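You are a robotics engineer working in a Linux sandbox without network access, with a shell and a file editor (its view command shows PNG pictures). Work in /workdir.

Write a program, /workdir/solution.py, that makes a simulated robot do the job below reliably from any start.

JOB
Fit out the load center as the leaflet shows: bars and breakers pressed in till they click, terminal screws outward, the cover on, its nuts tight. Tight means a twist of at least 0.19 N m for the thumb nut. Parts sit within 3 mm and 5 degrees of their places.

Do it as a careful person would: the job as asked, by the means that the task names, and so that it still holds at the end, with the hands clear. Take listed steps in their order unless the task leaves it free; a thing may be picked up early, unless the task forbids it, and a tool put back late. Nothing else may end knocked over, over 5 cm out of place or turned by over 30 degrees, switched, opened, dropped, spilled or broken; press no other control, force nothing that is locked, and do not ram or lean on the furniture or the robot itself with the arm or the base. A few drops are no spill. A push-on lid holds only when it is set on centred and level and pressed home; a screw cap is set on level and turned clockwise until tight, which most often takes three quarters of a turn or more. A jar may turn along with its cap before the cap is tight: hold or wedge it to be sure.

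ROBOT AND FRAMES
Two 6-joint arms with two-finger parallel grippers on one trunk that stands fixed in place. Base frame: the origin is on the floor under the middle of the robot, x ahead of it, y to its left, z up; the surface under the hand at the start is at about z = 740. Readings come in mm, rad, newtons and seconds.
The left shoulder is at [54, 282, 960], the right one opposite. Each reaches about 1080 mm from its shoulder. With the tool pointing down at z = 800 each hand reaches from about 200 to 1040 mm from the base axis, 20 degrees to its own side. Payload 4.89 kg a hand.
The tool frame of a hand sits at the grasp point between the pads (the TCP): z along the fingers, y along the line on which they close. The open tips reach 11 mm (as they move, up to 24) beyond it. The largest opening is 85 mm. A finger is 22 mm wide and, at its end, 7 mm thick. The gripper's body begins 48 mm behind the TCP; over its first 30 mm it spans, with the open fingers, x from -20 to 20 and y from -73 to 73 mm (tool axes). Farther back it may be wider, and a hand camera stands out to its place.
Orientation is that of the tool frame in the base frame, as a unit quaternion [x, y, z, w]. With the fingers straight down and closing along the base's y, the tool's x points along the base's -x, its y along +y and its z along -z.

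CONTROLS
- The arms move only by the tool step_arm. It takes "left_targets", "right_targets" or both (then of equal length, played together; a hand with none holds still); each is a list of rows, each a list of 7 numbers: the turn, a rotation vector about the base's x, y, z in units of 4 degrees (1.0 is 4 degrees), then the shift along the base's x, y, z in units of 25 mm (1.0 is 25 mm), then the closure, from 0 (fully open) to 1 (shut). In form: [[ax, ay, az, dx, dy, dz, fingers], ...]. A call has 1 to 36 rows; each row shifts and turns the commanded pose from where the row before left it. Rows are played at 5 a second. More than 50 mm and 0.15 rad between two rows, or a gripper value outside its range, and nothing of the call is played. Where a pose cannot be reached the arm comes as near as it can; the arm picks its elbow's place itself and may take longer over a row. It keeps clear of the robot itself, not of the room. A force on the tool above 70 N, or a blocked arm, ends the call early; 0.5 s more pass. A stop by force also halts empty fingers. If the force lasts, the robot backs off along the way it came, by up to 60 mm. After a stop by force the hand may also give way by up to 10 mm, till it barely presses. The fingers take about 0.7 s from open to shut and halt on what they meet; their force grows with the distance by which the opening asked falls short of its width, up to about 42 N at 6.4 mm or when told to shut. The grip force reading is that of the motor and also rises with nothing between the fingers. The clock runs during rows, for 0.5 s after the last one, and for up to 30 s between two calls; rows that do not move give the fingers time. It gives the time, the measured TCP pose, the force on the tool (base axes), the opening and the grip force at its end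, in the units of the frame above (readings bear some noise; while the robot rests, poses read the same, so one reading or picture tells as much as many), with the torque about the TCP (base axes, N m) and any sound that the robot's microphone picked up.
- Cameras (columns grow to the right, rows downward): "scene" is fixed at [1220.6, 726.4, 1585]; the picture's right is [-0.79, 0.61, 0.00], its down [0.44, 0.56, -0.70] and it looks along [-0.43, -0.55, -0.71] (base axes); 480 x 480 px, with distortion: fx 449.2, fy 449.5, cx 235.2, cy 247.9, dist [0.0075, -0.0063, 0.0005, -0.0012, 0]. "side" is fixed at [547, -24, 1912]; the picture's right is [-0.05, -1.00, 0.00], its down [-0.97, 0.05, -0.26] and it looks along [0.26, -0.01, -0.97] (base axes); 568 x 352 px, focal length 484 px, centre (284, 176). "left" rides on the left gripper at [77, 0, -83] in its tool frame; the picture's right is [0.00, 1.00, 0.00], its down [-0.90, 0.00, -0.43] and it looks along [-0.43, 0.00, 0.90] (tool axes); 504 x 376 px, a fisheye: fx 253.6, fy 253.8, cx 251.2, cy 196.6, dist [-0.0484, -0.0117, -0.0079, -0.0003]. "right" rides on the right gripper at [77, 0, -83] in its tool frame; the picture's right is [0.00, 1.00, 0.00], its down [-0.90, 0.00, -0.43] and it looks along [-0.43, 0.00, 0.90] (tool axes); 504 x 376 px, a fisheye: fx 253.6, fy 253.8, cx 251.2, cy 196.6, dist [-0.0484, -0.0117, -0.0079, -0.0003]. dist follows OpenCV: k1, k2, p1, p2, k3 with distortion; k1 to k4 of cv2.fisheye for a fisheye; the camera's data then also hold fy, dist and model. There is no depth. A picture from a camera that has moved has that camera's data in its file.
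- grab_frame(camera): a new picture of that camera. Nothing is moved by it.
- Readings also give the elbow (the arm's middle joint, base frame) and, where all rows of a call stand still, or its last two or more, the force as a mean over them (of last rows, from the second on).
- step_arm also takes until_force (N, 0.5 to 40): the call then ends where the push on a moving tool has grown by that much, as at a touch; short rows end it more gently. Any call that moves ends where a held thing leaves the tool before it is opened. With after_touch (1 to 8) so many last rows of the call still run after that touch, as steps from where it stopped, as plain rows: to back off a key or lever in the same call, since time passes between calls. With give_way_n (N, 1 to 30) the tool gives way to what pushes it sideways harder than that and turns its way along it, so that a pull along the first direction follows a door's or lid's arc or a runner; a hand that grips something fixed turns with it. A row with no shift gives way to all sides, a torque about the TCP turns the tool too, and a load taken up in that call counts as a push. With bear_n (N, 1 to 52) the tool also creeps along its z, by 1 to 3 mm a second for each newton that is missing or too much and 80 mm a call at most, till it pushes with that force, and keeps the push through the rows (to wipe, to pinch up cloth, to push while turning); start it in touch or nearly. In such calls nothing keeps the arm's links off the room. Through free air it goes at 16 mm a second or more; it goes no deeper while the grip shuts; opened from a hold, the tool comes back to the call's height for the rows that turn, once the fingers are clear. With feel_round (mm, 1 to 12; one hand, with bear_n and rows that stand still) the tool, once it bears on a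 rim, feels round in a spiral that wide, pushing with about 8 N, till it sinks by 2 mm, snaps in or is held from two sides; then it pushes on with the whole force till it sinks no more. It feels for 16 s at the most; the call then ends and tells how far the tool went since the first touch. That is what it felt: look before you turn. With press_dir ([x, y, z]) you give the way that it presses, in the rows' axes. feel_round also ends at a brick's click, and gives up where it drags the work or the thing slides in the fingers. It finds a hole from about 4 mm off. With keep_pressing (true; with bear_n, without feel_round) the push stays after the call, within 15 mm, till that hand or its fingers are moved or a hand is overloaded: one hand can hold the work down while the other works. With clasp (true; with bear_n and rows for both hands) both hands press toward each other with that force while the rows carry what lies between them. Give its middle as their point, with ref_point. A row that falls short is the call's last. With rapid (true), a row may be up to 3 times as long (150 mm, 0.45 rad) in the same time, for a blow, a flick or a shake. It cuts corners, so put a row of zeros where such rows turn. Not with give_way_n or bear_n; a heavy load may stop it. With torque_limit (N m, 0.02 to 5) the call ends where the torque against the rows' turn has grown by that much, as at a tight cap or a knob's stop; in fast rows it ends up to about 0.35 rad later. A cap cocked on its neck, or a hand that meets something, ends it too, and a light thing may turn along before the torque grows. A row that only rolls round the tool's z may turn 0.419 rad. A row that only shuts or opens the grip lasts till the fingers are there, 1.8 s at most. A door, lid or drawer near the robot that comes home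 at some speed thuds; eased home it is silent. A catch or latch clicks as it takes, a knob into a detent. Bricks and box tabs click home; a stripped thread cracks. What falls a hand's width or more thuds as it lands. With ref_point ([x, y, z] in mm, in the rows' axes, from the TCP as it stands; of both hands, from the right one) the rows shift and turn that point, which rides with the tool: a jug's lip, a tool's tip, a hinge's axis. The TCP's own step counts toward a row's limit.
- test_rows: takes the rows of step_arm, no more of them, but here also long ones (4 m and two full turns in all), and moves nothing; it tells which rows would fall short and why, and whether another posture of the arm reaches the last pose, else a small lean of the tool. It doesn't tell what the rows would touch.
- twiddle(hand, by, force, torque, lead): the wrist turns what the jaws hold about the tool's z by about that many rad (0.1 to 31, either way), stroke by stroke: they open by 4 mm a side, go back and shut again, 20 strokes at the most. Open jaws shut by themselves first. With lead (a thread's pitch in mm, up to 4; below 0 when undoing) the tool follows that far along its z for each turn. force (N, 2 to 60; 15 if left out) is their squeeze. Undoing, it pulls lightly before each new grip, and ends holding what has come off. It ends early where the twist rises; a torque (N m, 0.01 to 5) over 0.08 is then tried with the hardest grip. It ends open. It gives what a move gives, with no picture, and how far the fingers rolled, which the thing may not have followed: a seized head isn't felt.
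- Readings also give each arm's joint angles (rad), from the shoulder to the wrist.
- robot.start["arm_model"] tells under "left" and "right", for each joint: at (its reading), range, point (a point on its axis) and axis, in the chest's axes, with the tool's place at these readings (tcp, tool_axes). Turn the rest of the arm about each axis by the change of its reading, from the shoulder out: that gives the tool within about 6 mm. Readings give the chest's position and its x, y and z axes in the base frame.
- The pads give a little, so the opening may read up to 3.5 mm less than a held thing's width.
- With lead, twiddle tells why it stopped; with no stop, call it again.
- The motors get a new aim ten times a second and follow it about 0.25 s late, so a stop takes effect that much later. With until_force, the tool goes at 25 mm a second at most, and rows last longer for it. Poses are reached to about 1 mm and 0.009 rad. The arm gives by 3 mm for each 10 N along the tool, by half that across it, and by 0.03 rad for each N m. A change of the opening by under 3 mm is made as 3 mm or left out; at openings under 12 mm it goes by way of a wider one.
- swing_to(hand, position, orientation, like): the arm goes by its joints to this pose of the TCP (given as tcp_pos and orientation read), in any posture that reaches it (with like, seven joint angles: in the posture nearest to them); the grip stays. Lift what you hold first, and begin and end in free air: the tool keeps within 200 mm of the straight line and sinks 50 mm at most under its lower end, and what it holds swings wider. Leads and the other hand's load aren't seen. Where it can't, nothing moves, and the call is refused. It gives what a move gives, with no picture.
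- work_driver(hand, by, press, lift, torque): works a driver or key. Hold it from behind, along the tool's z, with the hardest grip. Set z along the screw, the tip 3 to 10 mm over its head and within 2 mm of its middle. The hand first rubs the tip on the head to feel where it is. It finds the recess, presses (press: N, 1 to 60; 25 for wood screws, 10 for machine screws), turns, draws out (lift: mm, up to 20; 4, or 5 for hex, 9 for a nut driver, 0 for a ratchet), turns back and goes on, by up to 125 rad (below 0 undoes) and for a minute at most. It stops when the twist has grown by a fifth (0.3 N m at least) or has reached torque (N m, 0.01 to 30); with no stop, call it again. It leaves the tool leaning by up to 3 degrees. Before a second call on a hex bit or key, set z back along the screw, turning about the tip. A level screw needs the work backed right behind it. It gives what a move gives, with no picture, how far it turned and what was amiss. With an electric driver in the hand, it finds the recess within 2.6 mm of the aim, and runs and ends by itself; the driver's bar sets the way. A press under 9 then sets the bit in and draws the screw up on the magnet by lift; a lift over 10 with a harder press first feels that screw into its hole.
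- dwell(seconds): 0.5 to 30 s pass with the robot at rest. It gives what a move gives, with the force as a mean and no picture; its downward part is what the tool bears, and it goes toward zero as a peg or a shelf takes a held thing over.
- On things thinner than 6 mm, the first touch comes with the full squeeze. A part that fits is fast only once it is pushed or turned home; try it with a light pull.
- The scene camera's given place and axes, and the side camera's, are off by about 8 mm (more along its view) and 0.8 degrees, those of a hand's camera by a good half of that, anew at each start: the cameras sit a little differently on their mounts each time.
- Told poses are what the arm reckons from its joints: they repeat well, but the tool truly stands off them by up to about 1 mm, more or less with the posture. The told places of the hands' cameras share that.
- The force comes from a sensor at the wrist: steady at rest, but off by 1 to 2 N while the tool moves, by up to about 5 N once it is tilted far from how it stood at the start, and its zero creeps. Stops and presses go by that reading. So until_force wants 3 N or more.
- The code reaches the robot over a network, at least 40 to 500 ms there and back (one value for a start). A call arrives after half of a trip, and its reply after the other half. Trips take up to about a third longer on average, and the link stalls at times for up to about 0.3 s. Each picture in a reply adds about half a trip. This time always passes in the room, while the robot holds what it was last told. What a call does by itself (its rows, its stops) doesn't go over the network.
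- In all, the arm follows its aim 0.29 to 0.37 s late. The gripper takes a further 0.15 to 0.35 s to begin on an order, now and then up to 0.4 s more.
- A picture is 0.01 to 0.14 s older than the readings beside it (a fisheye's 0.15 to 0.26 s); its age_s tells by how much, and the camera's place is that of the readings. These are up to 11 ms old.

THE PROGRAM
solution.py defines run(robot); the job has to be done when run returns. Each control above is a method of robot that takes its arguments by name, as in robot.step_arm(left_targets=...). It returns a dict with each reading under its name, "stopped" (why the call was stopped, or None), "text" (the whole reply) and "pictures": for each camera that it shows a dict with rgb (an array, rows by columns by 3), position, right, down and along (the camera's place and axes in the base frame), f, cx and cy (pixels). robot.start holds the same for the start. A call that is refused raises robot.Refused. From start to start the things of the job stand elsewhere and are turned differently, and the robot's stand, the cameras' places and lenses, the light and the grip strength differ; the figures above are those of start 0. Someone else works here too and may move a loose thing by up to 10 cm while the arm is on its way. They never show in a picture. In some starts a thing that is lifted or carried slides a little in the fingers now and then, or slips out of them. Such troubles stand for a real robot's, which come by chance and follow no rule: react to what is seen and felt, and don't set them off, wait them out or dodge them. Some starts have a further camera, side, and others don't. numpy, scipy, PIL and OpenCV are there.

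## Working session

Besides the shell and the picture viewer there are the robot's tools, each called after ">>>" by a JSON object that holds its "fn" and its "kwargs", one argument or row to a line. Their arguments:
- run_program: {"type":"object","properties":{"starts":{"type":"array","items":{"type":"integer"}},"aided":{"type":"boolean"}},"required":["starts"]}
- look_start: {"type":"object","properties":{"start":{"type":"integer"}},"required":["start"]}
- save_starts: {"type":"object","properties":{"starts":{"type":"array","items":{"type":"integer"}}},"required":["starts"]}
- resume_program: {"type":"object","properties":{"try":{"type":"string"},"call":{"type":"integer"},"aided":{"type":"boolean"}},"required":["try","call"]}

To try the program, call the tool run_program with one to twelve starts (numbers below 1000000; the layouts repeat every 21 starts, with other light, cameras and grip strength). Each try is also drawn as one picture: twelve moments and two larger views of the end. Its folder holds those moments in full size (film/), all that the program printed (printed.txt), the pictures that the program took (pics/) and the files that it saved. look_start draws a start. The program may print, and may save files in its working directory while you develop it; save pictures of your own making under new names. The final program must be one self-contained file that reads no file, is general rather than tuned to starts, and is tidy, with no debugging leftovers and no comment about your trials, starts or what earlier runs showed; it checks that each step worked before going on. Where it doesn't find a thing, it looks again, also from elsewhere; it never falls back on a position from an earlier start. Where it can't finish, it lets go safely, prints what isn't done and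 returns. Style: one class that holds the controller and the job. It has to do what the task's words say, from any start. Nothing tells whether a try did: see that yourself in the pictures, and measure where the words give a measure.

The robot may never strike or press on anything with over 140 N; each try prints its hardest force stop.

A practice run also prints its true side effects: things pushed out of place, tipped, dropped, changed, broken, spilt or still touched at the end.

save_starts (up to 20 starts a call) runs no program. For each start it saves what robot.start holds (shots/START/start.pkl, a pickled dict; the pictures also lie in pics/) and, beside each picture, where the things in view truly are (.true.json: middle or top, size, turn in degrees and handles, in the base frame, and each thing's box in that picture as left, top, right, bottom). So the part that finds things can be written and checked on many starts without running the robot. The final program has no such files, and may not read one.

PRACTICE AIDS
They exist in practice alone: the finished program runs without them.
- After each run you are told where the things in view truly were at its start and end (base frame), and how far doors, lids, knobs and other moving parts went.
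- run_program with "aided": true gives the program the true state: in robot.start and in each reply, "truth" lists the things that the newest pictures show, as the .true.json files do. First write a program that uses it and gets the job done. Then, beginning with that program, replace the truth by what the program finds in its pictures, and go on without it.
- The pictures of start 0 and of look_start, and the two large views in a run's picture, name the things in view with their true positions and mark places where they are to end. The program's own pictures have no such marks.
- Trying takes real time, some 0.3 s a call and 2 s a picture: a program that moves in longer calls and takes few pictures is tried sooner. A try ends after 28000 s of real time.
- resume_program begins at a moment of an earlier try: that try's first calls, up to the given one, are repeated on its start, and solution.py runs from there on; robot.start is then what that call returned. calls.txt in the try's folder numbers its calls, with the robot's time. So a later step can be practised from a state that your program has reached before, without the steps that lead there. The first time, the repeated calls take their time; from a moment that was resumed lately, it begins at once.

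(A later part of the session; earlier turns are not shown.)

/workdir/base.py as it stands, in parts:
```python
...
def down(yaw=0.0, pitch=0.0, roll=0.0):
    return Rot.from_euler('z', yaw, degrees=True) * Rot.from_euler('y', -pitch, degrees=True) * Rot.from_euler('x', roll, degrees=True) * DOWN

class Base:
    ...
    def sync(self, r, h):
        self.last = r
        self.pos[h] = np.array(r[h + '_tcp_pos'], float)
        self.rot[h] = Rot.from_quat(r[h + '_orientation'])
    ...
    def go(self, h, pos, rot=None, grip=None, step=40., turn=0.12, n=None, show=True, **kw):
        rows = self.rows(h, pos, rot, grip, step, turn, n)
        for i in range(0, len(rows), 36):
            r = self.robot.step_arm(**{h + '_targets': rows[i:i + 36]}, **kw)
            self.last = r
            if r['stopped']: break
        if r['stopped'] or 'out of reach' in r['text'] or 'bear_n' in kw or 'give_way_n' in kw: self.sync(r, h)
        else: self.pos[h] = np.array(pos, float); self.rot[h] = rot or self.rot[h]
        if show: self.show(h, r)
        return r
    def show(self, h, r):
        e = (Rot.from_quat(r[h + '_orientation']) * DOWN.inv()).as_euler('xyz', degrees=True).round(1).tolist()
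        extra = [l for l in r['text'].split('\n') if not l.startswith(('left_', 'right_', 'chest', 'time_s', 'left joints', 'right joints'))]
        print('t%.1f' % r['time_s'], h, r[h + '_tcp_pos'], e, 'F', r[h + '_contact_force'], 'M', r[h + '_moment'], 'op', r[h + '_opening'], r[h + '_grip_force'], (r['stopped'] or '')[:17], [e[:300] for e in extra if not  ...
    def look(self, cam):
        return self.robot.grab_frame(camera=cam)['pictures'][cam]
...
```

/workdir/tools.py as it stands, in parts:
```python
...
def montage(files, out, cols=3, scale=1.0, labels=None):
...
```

```bash
cd /workdir && cut -c1-260 runs/006*/printed.txt | sed 's/op 4.*stopped in row/stop/' | head -40
```

```text
0 0.7 [779.2, -11.6, 839.8] t36.9 right [779.2, -12.2, 822.1] [-0.3, 0.2, -90.1] F [0.2, -0.2, 3.4] M [-0.04, 0.16, -0.01] op 44.1 41.7  []
0 -0.7 [778.6, -13.5, 839.4] t41.9 right [778.8, -13.2, 822.3] [-0.2, 0.2, -90.2] F [-0.3, -0.2, 0.5] M [-0.01, 0.03, 0.0] stop 10 []
0 1.3 [779.5, -11.3, 840.4] t46.9 right [778.7, -12.2, 822.3] [-0.2, 0.2, -90.2] F [-0.2, 0.4, 0.5] M [-0.11, 0.01, -0.02] stop 10 []
0 -1.3 [778.8, -13.6, 839.2] t51.8 right [779.1, -13.4, 822.3] [0.0, 0.2, -89.6] F [-0.4, 0.7, 0.1] M [-0.03, 0.03, 0.0] stop 10 []
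0 2 [779.2, -11.0, 840.5] t55.8 right [779.2, -11.6, 831.7] [-0.1, -0.2, -90.2] F [-0.5, -0.7, -1.7] M [-0.03, 0.03, -0.01] stop 7  []
0 -2 [779.0, -14.3, 840.1] t60.8 right [779.1, -13.3, 822.3] [-0.2, 0.1, -90.1] F [0.2, 0.4, 0.7] M [0.05, -0.06, 0.01] stop 10 []
0 3 [778.8, -10.9, 840.0] t65.6 right [778.9, -11.5, 822.6] [0.3, -0.3, -90.2] F [-1.0, -1.6, -0.7] M [-0.05, 0.03, -0.03] stop 10 []
1 0 [780.3, -11.7, 839.8] t69.1 right [779.8, -11.8, 835.9] [-0.1, 0.1, -89.7] F [-1.3, 0.1, 0.0] M [-0.05, 0.05, -0.01] stop 5  []
-1 0 [777.9, -13.0, 840.0] t74.0 right [778.2, -12.8, 822.2] [-0.1, 0.1, -90.2] F [-0.1, -0.1, 0.6] M [0.03, 0.05, 0.01] stop 10 []
1.7 0 [780.5, -13.4, 839.6] t77.6 right [779.9, -13.1, 835.9] [-0.1, 0.1, -90.2] F [-1.5, -0.4, 0.0] M [0.06, 0.0, 0.01] stop 5  []
-1.7 0 [778.1, -12.7, 840.4] t82.7 right [778.4, -12.7, 822.3] [0.3, -0.2, -89.7] F [-0.9, 0.1, 0.4] M [0.0, -0.04, 0.01] stop 10 []
2.5 0 [780.7, -12.9, 840.1] t86.3 right [780.4, -12.8, 836.5] [-0.1, 0.1, -90.2] F [-0.9, -0.3, -0.1] M [0.0, -0.02, -0.01] stop 5  []
-2.5 0 [777.2, -13.0, 839.5] t91.6 right [778.1, -13.0, 822.1] [-0.1, 0.1, -90.2] F [0.5, -0.1, 0.3] M [0.02, 0.06, 0.01] stop 10 []
bear
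t93.6 right [778.4, -10.5, 837.7] [0.0, 0.2, -89.7] F [-0.1, 0.1, -0.9] M [-0.02, -0.03, 0.0] op 44.1 41.7  []
t112.3 right [779.7, -11.8, 822.6] [-0.5, -0.5, -89.9] F [-8.0, -0.2, 8.6] M [0.04, -0.04, -0.14] op 44.1 41.3  ['the right tool went since the first touch: [1.1, -0.2, 0.2]']
t113.2 right [779.7, -11.9, 822.6] [-0.5, -0.5, -89.8] F [-7.6, -0.8, 8.6] M [0.12, 0.0, -0.15] op 44.1 41.7  []
t115.0 right [779.6, -12.0, 822.5] [-0.4, -0.4, -89.8] F [0.0, -0.2, -0.3] M [0.01, 0.0, 0.0] op 56.0 0.1  []
t116.2 right [781.8, -12.9, 867.9] [-0.6, -0.8, -89.8] F [-0.1, -0.1, -0.5] M [0.01, -0.02, -0.01] op 56.0 0.1  []
t120.2 right [602.3, -399.8, 945.3] [0.1, -0.3, 0.2] F [-0.1, 0.4, 0.1] M [-0.06, -0.02, -0.01] op 56.0 0.0  []
bar
t124.3 left [920.2, 420.2, 850.2] [0.2, -0.1, 115.3] F [-0.3, -0.1, 0.3] M [0.0, -0.02, 0.01] op 30.0 0.1  []
t126.3 left [920.7, 420.4, 773.0] [0.3, -0.2, 115.2] F [-0.2, -0.5, 0.7] M [0.08, 0.0, 0.04] op 30.0 0.0  []
t127.7 left [920.6, 420.4, 773.0] [0.3, -0.2, 115.2] F [0.1, -0.9, 0.7] M [0.12, 0.04, 0.03] op 12.0 42.1  []
t129.0 left [920.0, 420.3, 849.5] [0.3, -0.2, 115.2] F [-0.1, -0.2, -0.3] M [0.02, -0.01, 0.0] op 12.0 42.0  []
t133.5 left [601.2, 0.2, 849.7] [0.0, -0.1, 0.0] F [0.0, 0.3, -0.4] M [-0.04, 0.01, 0.03] op 12.0 41.9  []
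t134.7 left [601.2, 0.4, 783.0] [0.1, -0.1, 0.1] F [-0.4, 2.4, 7.8] M [0.02, 0.14, 0.01] op 12.0 42.1  []
t135.8 left [601.2, 0.4, 782.8] [-0.0, -0.1, 0.1] F [0.3, 0.0, 0.4] M [0.0, 0.04, 0.02] op 12.0 42.4 stopped in row 2  []
t137.2 left [601.1, 0.4, 782.8] [-0.0, -0.1, 0.1] F [0.2, 0.2, 0.8] M [-0.02, 0.03, 0.02] op 30.4 0.0  []
t138.4 left [599.9, -0.2, 850.0] [-0.0, -0.2, 0.1] F [0.0, 0.1, -0.2] M [-0.02, 0.01, 0.05] op 30.4 0.1  []
t141.4 left [599.9, 400.1, 950.0] [-0.2, 0.0, 0.1] F [0.1, -0.3, 0.2] M [0.05, 0.01, 0.03] op 85.1 0.1  []
t144.4 right [601.9, 0.6, 844.6] [-0.1, -0.2, 0.2] F [-0.1, -0.3, -0.1] M [0.05, -0.04, 0.0] op 30.0 0.1  []
t146.4 right [601.8, 0.2, 768.5] [-0.0, -0.2, 0.2] F [-0.2, 0.1, -0.5] M [0.01, -0.03, 0.01] op 30.0 0.0  []
t147.9 right [601.7, -0.2, 768.5] [-0.0, -0.2, 0.2] F [-0.4, -0.2, 0.2] M [0.0, 0.06, 0.01] op 12.0 41.8  []
t149.3 right [601.9, -0.2, 855.4] [-0.0, -0.2, 0.2] F [0.1, 0.0, -1.3] M [0.01, 0.04, 0.0] op 12.0 42.1  []
t151.5 right [821.7, -142.5, 855.7] [0.1, -0.2, 0.2] F [-0.1, -0.1, -0.6] M [0.03, 0.01, 0.01] op 12.0 42.4  []
t152.7 right [822.0, -142.4, 807.3] [0.1, -0.2, 0.2] F [0.3, -0.2, -0.7] M [0.03, 0.06, 0.0] op 12.0 42.2  []
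t154.5 right [822.0, -142.3, 804.2] [-0.0, -0.3, 0.2] F [-0.4, 0.0, 0.8] M [0.02, -0.12, 0.01] op 12.0 42.1 stopped in row 5  []
t155.5 right [822.0, -142.2, 804.0] [-0.0, -0.5, 0.2] F [-1.8, -0.3, 3.6] M [-0.03, -0.15, -0.03] op 12.0 41.8  []
t156.5 right [822.4, -142.2, 803.4] [-0.0, -1.0, 0.1] F [-3.5, -1.1, 7.9] M [0.02, -0.31, -0.04] op 12.0 41.7  []
```

```bash
cd /workdir && python3 -c "
from tools import *
fs=sorted(glob.glob('runs/006_start0/pics/*.png'))[-7:]
ims=[cv2.imread(f)[::-1,::-1].copy() for f in fs]
montage(ims,'tmp/m1.png',4,0.9,labels=[f[-13:-4] for f in fs])
"
```

```text
(no output)
```

View /workdir/tmp/m1.png

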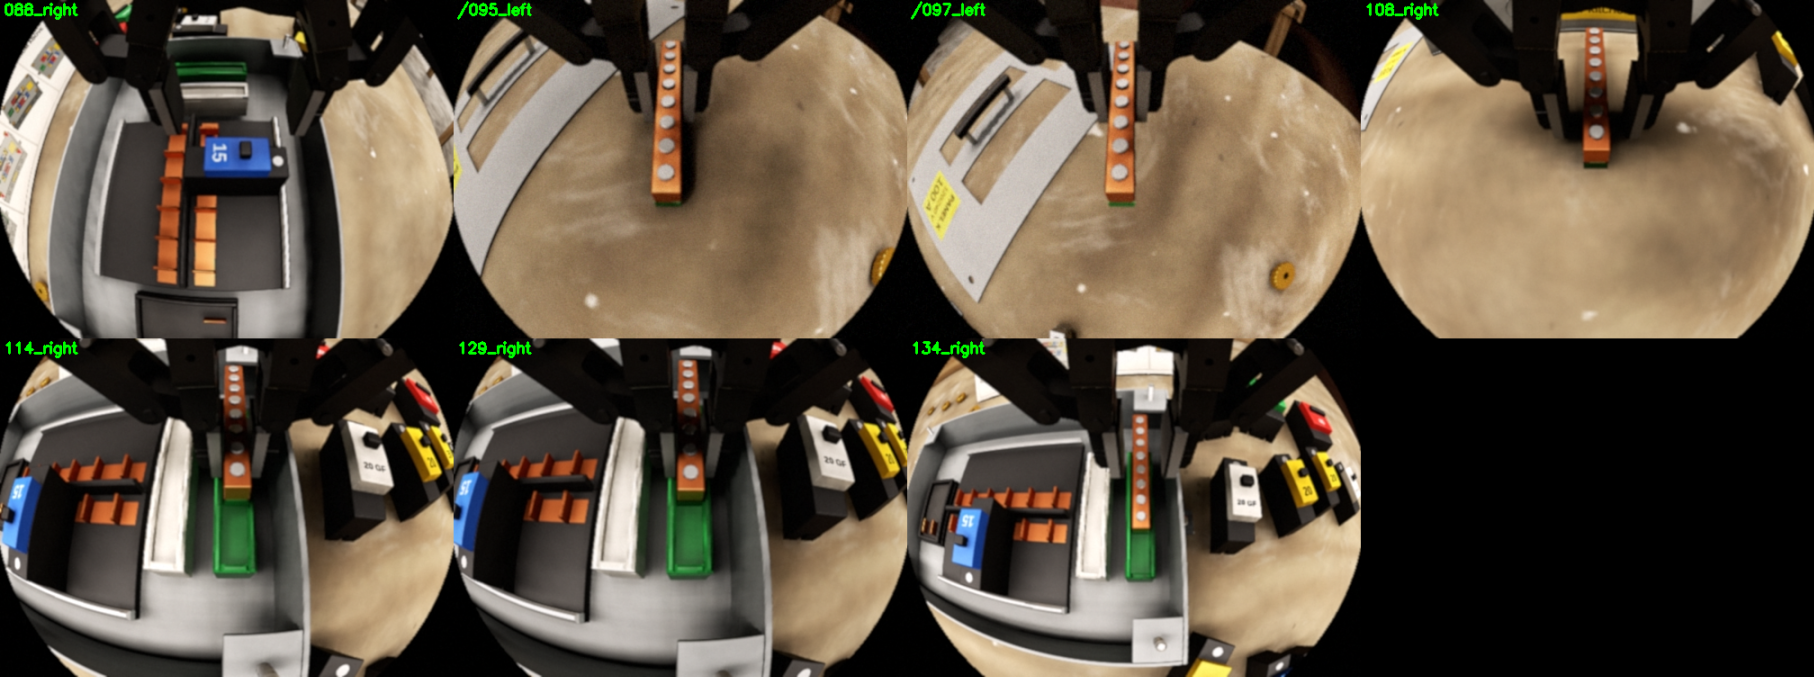

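```bash
cd /workdir
python3 - <<'EOF'
s=open('/workdir/base.py').read()
s=s.replace("""        else: self.pos[h] = np.array(pos, float); self.rot[h] = rot or self.rot[h]
""","""        else:
            self.pos[h] = np.array(pos, float); self.rot[h] = rot or self.rot[h]
            e = r[h + '_tcp_pos'] - self.pos[h]
            if np.linalg.norm(r[h + '_contact_force'][:2]) < 2 and r[h + '_contact_force'][2] < 1 and np.linalg.norm(e) > 1.2: self.sync(r, h)
""")
open('/workdir/base.py','w').write(s)
EOF
cat > ex1.py <<'EOF'
def run(robot):
    b = Base(robot)
    b.go('right', [600, -400, 950], down(), show=False)
    h = 'left'
    b.go(h, [920.3, 420.4, 850], down(115.4), grip=1 - 30 / 85, show=False)
    b.go(h, [920.3, 420.4, 773], down(115.4), step=15, show=False)
    b.go(h, b.pos[h], grip=1, show=False)
    b.go(h, [920.3, 420.4, 880], show=False)
    b.go(h, [600, 0, 880], down(0), show=False)
    b.go(h, [600, 0, 780], show=False); b.go(h, [600, 0, 768], step=2, until_force=3)
    b.go(h, b.pos[h], grip=1 - 30 / 85, show=False); b.go(h, [600, 0, 900], show=False); b.go(h, [600, 400, 950], grip=0, show=False)
    h = 'right'
    b.go(h, [600, 0, 900], down(0), grip=1 - 30 / 85, show=False); b.go(h, [600, 0, 773], step=15, show=False)
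    b.go(h, b.pos[h], grip=1, show=False); b.go(h, [600, 0, 880], show=False); b.go(h, [820, -142.1, 880], show=False); b.go(h, [820, -142.1, 815]); b.look(h)
    b.go(h, [820, -142.1, 795], step=2, until_force=4)
    for i in range(10):
        r = b.go(h, b.pos[h] - [0, 0, 2.5])
        if 'heard' in r['text']: break
    b.go(h, np.array(r[h + '_tcp_pos'])); b.go(h, b.pos[h], grip=1 - 20 / 85, show=False); b.go(h, [820, -142.1, 880], show=False); b.look(h)
    b.go(h, [600, -400, 950], down(), show=False)
    print('cover'); h = 'left'
    b.go(h, [748.8, 410.6, 850], down(-95), grip=1 - 30 / 85, show=False)
    b.go(h, [748.8, 410.6, 778], step=15); b.go(h, b.pos[h], grip=1)
    b.go(h, [748.8, 410.6, 790], step=6); b.go(h, [748.8, 410.6, 880], step=20); b.look(h)
    b.go(h, [820, 0.25, 880], down(-90), step=25); b.go(h, [820, 0.25, 862]); b.look(h)
    b.go(h, [820, 0.25, 835], step=2, until_force=4); b.look(h)
    b.go(h, b.pos[h], grip=1 - 30 / 85); b.go(h, [820, 0, 900], show=False); b.look(h)
    print('nut')
    b.go(h, [900, 200, 900], down(0, 25), grip=1 - 42 / 85, show=False)
    R = down(0, 25); z = R.apply([0, 0, 1]); p = np.array([1004, 136, 749.]) - 19 * z
    b.go(h, p + [0, 0, 100], R); b.go(h, p + [0, 0, 15]); b.look(h); b.go(h, p, step=5); b.go(h, p, grip=1); b.look(h)
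    b.go(h, p + [0, 0, 100]); b.go(h, [900, 200, 900], show=False)
    p = np.array([620, 120, 749.]) - 19 * z
    b.go(h, p + [0, 0, 130], show=False); b.go(h, p + [0, 0, 8], show=False); b.go(h, p - [0, 0, 5], step=2, until_force=3); b.go(h, b.pos[h], grip=1 - 42 / 85)
    b.go(h, [620, 120, 820], down(0), show=False); b.look(h)
    b.go(h, [620, 120, 766.5], down(0)); b.go(h, b.pos[h], grip=1); b.go(h, [620, 120, 870], show=False); b.look(h)
    b.go(h, [723, 152.2, 870], show=False); b.go(h, [723, 152.2, 850]); b.look(h)
    b.go(h, [723, 152.2, 826], step=2, until_force=4); b.look(h)
    for i in range(4):
        r = robot.twiddle(hand=h, by=31, force=15, torque=0.28, lead=1.0); b.show(h, r); b.look(h)
EOF
cat base.py ex1.py > solution.py
```

```text
(no output)
```

>>> {"fn": "run_program", "kwargs": {
  "starts": [0]
}}

```text
start 0: the program ran to its end; ended at 288 s after 76 calls; force stops 0; side effects: none; picture: runs/007_start0/film.png
truly, at the start (base frame, mm): panel cover middle [749.0, 410.0, 759.0], turned -95.0 degrees; double breaker middle [959.0, -221.0, 773.0], turned -74.0 degrees; branch breaker middle [837.0, -295.0, 773.0], turned -81.0 degrees; branch breaker middle [642.0, -258.0, 773.0], turned -87.0 degrees; branch breaker middle [842.0, -422.0, 773.0], turned -73.0 degrees; branch breaker middle [679.0, -182.0, 773.0], turned -116.0 degrees; branch breaker middle [728.0, -360.0, 773.0], turned -118.0 degrees; branch breaker middle [825.0, -223.0, 773.0], turned -97.0 degrees; double breaker middle [949.0, -399.0, 773.0], turned -92.0 degrees; branch breaker middle [630.0, -303.0, 773.0], turned -91.0 degrees; branch breaker middle [855.0, -356.0, 773.0], turned -81.0 degrees; main breaker middle [970.0, -306.0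, 773.0], turned -105.0 degrees; neutral bar middle [949.0, 227.0, 750.0], turned 21.0 degrees; ground bar middle [920.0, 419.0, 750.0], turned 25.0 degrees; thumb nut middle [1004.0, 136.0, 747.0], turned -85.0 degrees; thumb nut middle [1076.0, 228.0, 747.0], turned -71.0 degrees
truly, at the end (base frame, mm): panel cover middle [819.0, -1.0, 821.0], turned -90.0 degrees; double breaker middle [959.0, -221.0, 773.0], turned -74.0 degrees; branch breaker middle [837.0, -295.0, 773.0], turned -81.0 degrees; branch breaker middle [642.0, -258.0, 773.0], turned -87.0 degrees; branch breaker middle [842.0, -422.0, 773.0], turned -73.0 degrees; branch breaker middle [679.0, -182.0, 773.0], turned -116.0 degrees; branch breaker middle [728.0, -360.0, 773.0], turned -118.0 degrees; branch breaker middle [825.0, -223.0, 773.0], turned -97.0 degrees; double breaker middle [949.0, -399.0, 773.0], turned -92.0 degrees; branch breaker middle [630.0, -303.0, 773.0], turned -91.0 degrees; branch breaker middle [855.0, -356.0, 773.0], turned -81.0 degrees; main breaker middle [970.0, -306.0, 773.0], turned -105.0 degrees; neutral bar middle [949.0, 227.0, 750.0], turned 21.0 degrees; ground bar middle [820.0, -142.0, 781.0], turned -90.0 degrees; thumb nut middle [723.0, 152.0, 812.0], turned -96.0 degrees; thumb nut middle [1076.0, 228.0, 747.0], turned -71.0 degrees
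.3, 0.0, -95.3] F [0.0, -0.2, -5.2] M [0.04, 0.01, 0.01] op 11.6 42.2  []
t62.5 left [749.4, 410.1, 879.9] [0.3, 0.0, -95.3] F [0.0, -0.3, -5.3] M [0.08, -0.01, 0.01] op 11.6 41.8  []
t67.8 left [821.5, 1.7, 880.0] [-0.1, 0.1, -89.8] F [-0.3, -0.1, -4.7] M [0.04, -0.03, 0.02] op 11.6 42.4  []
t69.8 left [820.0, -0.8, 862.2] [-0.1, 0.1, -89.8] F [-0.4, -0.1, -4.7] M [0.03, -0.06, 0.04] op 11.6 41.9  []
t71.9 left [819.3, -0.4, 854.7] [0.0, 0.2, -89.8] F [0.0, 0.7, -4.7] M [0.07, -0.02, -0.03] op 11.6 42.0 stopped in row 6  []
t73.7 left [819.3, -0.4, 854.5] [-0.1, 0.1, -89.8] F [0.0, 0.0, 0.2] M [-0.03, 0.01, 0.02] op 30.0 0.0  []
nut
t80.2 left [995.5, 135.4, 866.4] [0.1, -24.6, -0.4] F [-0.4, -2.2, 0.1] M [0.26, -0.09, 0.16] op 42.0 0.1  []
t81.6 left [995.8, 135.6, 781.6] [-0.0, -24.8, -0.3] F [0.2, -1.7, 0.0] M [0.23, -0.01, 0.14] op 42.0 0.0  []
t83.2 left [995.9, 135.8, 766.5] [-0.0, -24.8, -0.3] F [0.2, -2.2, 0.2] M [0.3, -0.03, 0.19] op 42.0 0.1  []
t85.3 left [995.9, 135.9, 766.7] [0.1, -24.8, -0.2] F [-0.1, -2.1, 0.2] M [0.28, -0.04, 0.19] op 26.0 42.0  []
t87.0 left [995.7, 135.9, 865.6] [0.1, -24.7, -0.2] F [0.4, -2.4, -0.6] M [0.31, -0.01, 0.21] op 26.0 41.7  []
t96.1 left [611.8, 119.8, 766.7] [-0.2, -25.0, -0.1] F [0.1, -2.3, 0.3] M [0.28, -0.03, 0.17] op 26.0 42.2 stopped in row 6  []
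t97.5 left [611.8, 119.9, 766.6] [-0.3, -25.0, -0.0] F [0.3, -2.1, 0.1] M [0.27, -0.02, 0.17] op 41.6 0.1  []
t100.4 left [620.4, 120.4, 766.0] [0.0, 0.0, -0.2] F [0.0, -0.1, 0.7] M [0.0, -0.01, 0.03] op 41.6 0.1  []
t102.0 left [620.4, 120.4, 766.1] [0.0, -0.1, -0.2] F [-0.1, 0.0, 0.6] M [-0.04, -0.02, 0.03] op 26.0 41.8  []
t105.9 left [723.6, 152.3, 849.6] [0.0, -0.1, -0.2] F [0.0, 0.0, 0.4] M [0.0, 0.01, 0.02] op 26.0 41.7  []
t108.4 left [723.1, 152.1, 837.3] [-0.1, -0.0, -0.2] F [-0.4, 0.1, 0.8] M [-0.02, -0.02, 0.03] op 26.0 41.5 stopped in row 8  []
t173.2 left [723.0, 152.0, 834.8] [0.7, -0.4, -159.6] F [0.0, -0.2, 0.3] M [0.04, 0.02, 0.04] op 38.8 0.1  ['fingers rolled: 18.5', 'strokes: 7']
t238.6 left [723.4, 152.0, 832.5] [0.3, -0.3, -160.0] F [0.0, -0.1, 0.7] M [0.04, 0.0, 0.01] op 38.4 0.1  ['fingers rolled: 15.708', 'strokes: 6']
t274.4 left [722.9, 152.1, 832.3] [-0.1, 0.5, -19.0] F [0.2, 0.2, 0.6] M [-0.03, 0.04, 0.02] op 38.4 0.0 the twist at the  ['fingers rolled: 3.526', 'strokes: 4']
t287.6 left [722.9, 152.1, 832.3] [0.0, 0.4, -24.6] F [0.2, 0.0, 0.4] M [0.01, 0.02, 0.03] op 38.4 0.0 the twist at the  ['fingers rolled: 0.0', 'strokes: 2']
```

```bash
cd /workdir && cut -c1-260 runs/007*/printed.txt | head -22;  python3 -c "
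from tools import *
fs=sorted(glob.glob('runs/007_start0/pics/*.png'))[4:]
ims=[cv2.imread(f)[::-1,::-1].copy() for f in fs]
montage(ims,'tmp/m1.png',4,0.85,labels=[f[-13:-4] for f in fs])
"
```

```text
t18.2 left [600.9, 0.3, 772.6] [-0.2, -0.1, 0.0] F [-0.5, 0.0, 1.5] M [-0.01, -0.07, 0.02] op 12.0 42.0 stopped in row 6  []
t37.7 right [819.5, -141.9, 815.0] [-0.1, 0.0, 0.0] F [-0.2, 0.2, -0.5] M [-0.02, -0.04, 0.0] op 12.0 42.5  []
t40.0 right [819.8, -142.0, 805.6] [-0.1, 0.1, -0.0] F [-0.4, -0.1, 0.8] M [0.03, -0.08, 0.0] op 12.0 42.0 stopped in row 7  []
t41.0 right [819.8, -141.9, 805.5] [-0.1, 0.1, -0.0] F [-0.6, -0.2, 3.8] M [0.02, -0.01, 0.0] op 12.0 41.9  []
t42.0 right [819.9, -142.2, 805.5] [0.1, -0.1, 0.1] F [-0.6, 1.0, 8.9] M [0.01, -0.05, 0.0] op 12.0 41.3  []
t42.9 right [820.3, -142.0, 805.4] [0.0, 0.0, 0.0] F [-2.3, -0.6, 13.5] M [0.05, 0.06, 0.0] op 12.0 42.0  []
t43.9 right [820.3, -141.9, 805.4] [0.1, -0.1, 0.1] F [-3.1, 0.2, 18.4] M [0.06, 0.04, 0.01] op 12.0 41.8  []
t44.8 right [820.3, -141.9, 805.3] [0.1, -0.2, 0.1] F [-4.1, 0.1, 22.0] M [0.05, 0.07, 0.0] op 12.0 41.6  []
t45.8 right [820.0, -141.9, 804.2] [0.1, -0.1, 0.1] F [-5.1, -0.2, 25.9] M [0.02, 0.19, 0.0] op 12.0 42.3  ['heard: snap']
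t46.8 right [820.1, -141.9, 804.2] [0.1, -0.0, 0.1] F [0.0, -0.3, 0.4] M [0.11, -0.09, 0.01] op 12.0 42.3  []
cover
t58.0 left [748.3, 411.3, 777.7] [-0.1, 0.2, -94.8] F [-0.2, -0.3, 0.1] M [0.04, -0.05, 0.01] op 30.4 0.1  []
t59.6 left [748.4, 411.4, 777.7] [0.3, 0.0, -95.2] F [0.8, 0.2, 0.7] M [-0.3, 0.03, -0.02] op 11.6 41.5  []
t60.8 left [748.0, 411.5, 789.4] [0.3, 0.0, -95.3] F [0.0, -0.2, -5.2] M [0.04, 0.01, 0.01] op 11.6 42.2  []
t62.5 left [749.4, 410.1, 879.9] [0.3, 0.0, -95.3] F [0.0, -0.3, -5.3] M [0.08, -0.01, 0.01] op 11.6 41.8  []
t67.8 left [821.5, 1.7, 880.0] [-0.1, 0.1, -89.8] F [-0.3, -0.1, -4.7] M [0.04, -0.03, 0.02] op 11.6 42.4  []
t69.8 left [820.0, -0.8, 862.2] [-0.1, 0.1, -89.8] F [-0.4, -0.1, -4.7] M [0.03, -0.06, 0.04] op 11.6 41.9  []
t71.9 left [819.3, -0.4, 854.7] [0.0, 0.2, -89.8] F [0.0, 0.7, -4.7] M [0.07, -0.02, -0.03] op 11.6 42.0 stopped in row 6  []
t73.7 left [819.3, -0.4, 854.5] [-0.1, 0.1, -89.8] F [0.0, 0.0, 0.2] M [-0.03, 0.01, 0.02] op 30.0 0.0  []
nut
t80.2 left [995.5, 135.4, 866.4] [0.1, -24.6, -0.4] F [-0.4, -2.2, 0.1] M [0.26, -0.09, 0.16] op 42.0 0.1  []
t81.6 left [995.8, 135.6, 781.6] [-0.0, -24.8, -0.3] F [0.2, -1.7, 0.0] M [0.23, -0.01, 0.14] op 42.0 0.0  []
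```

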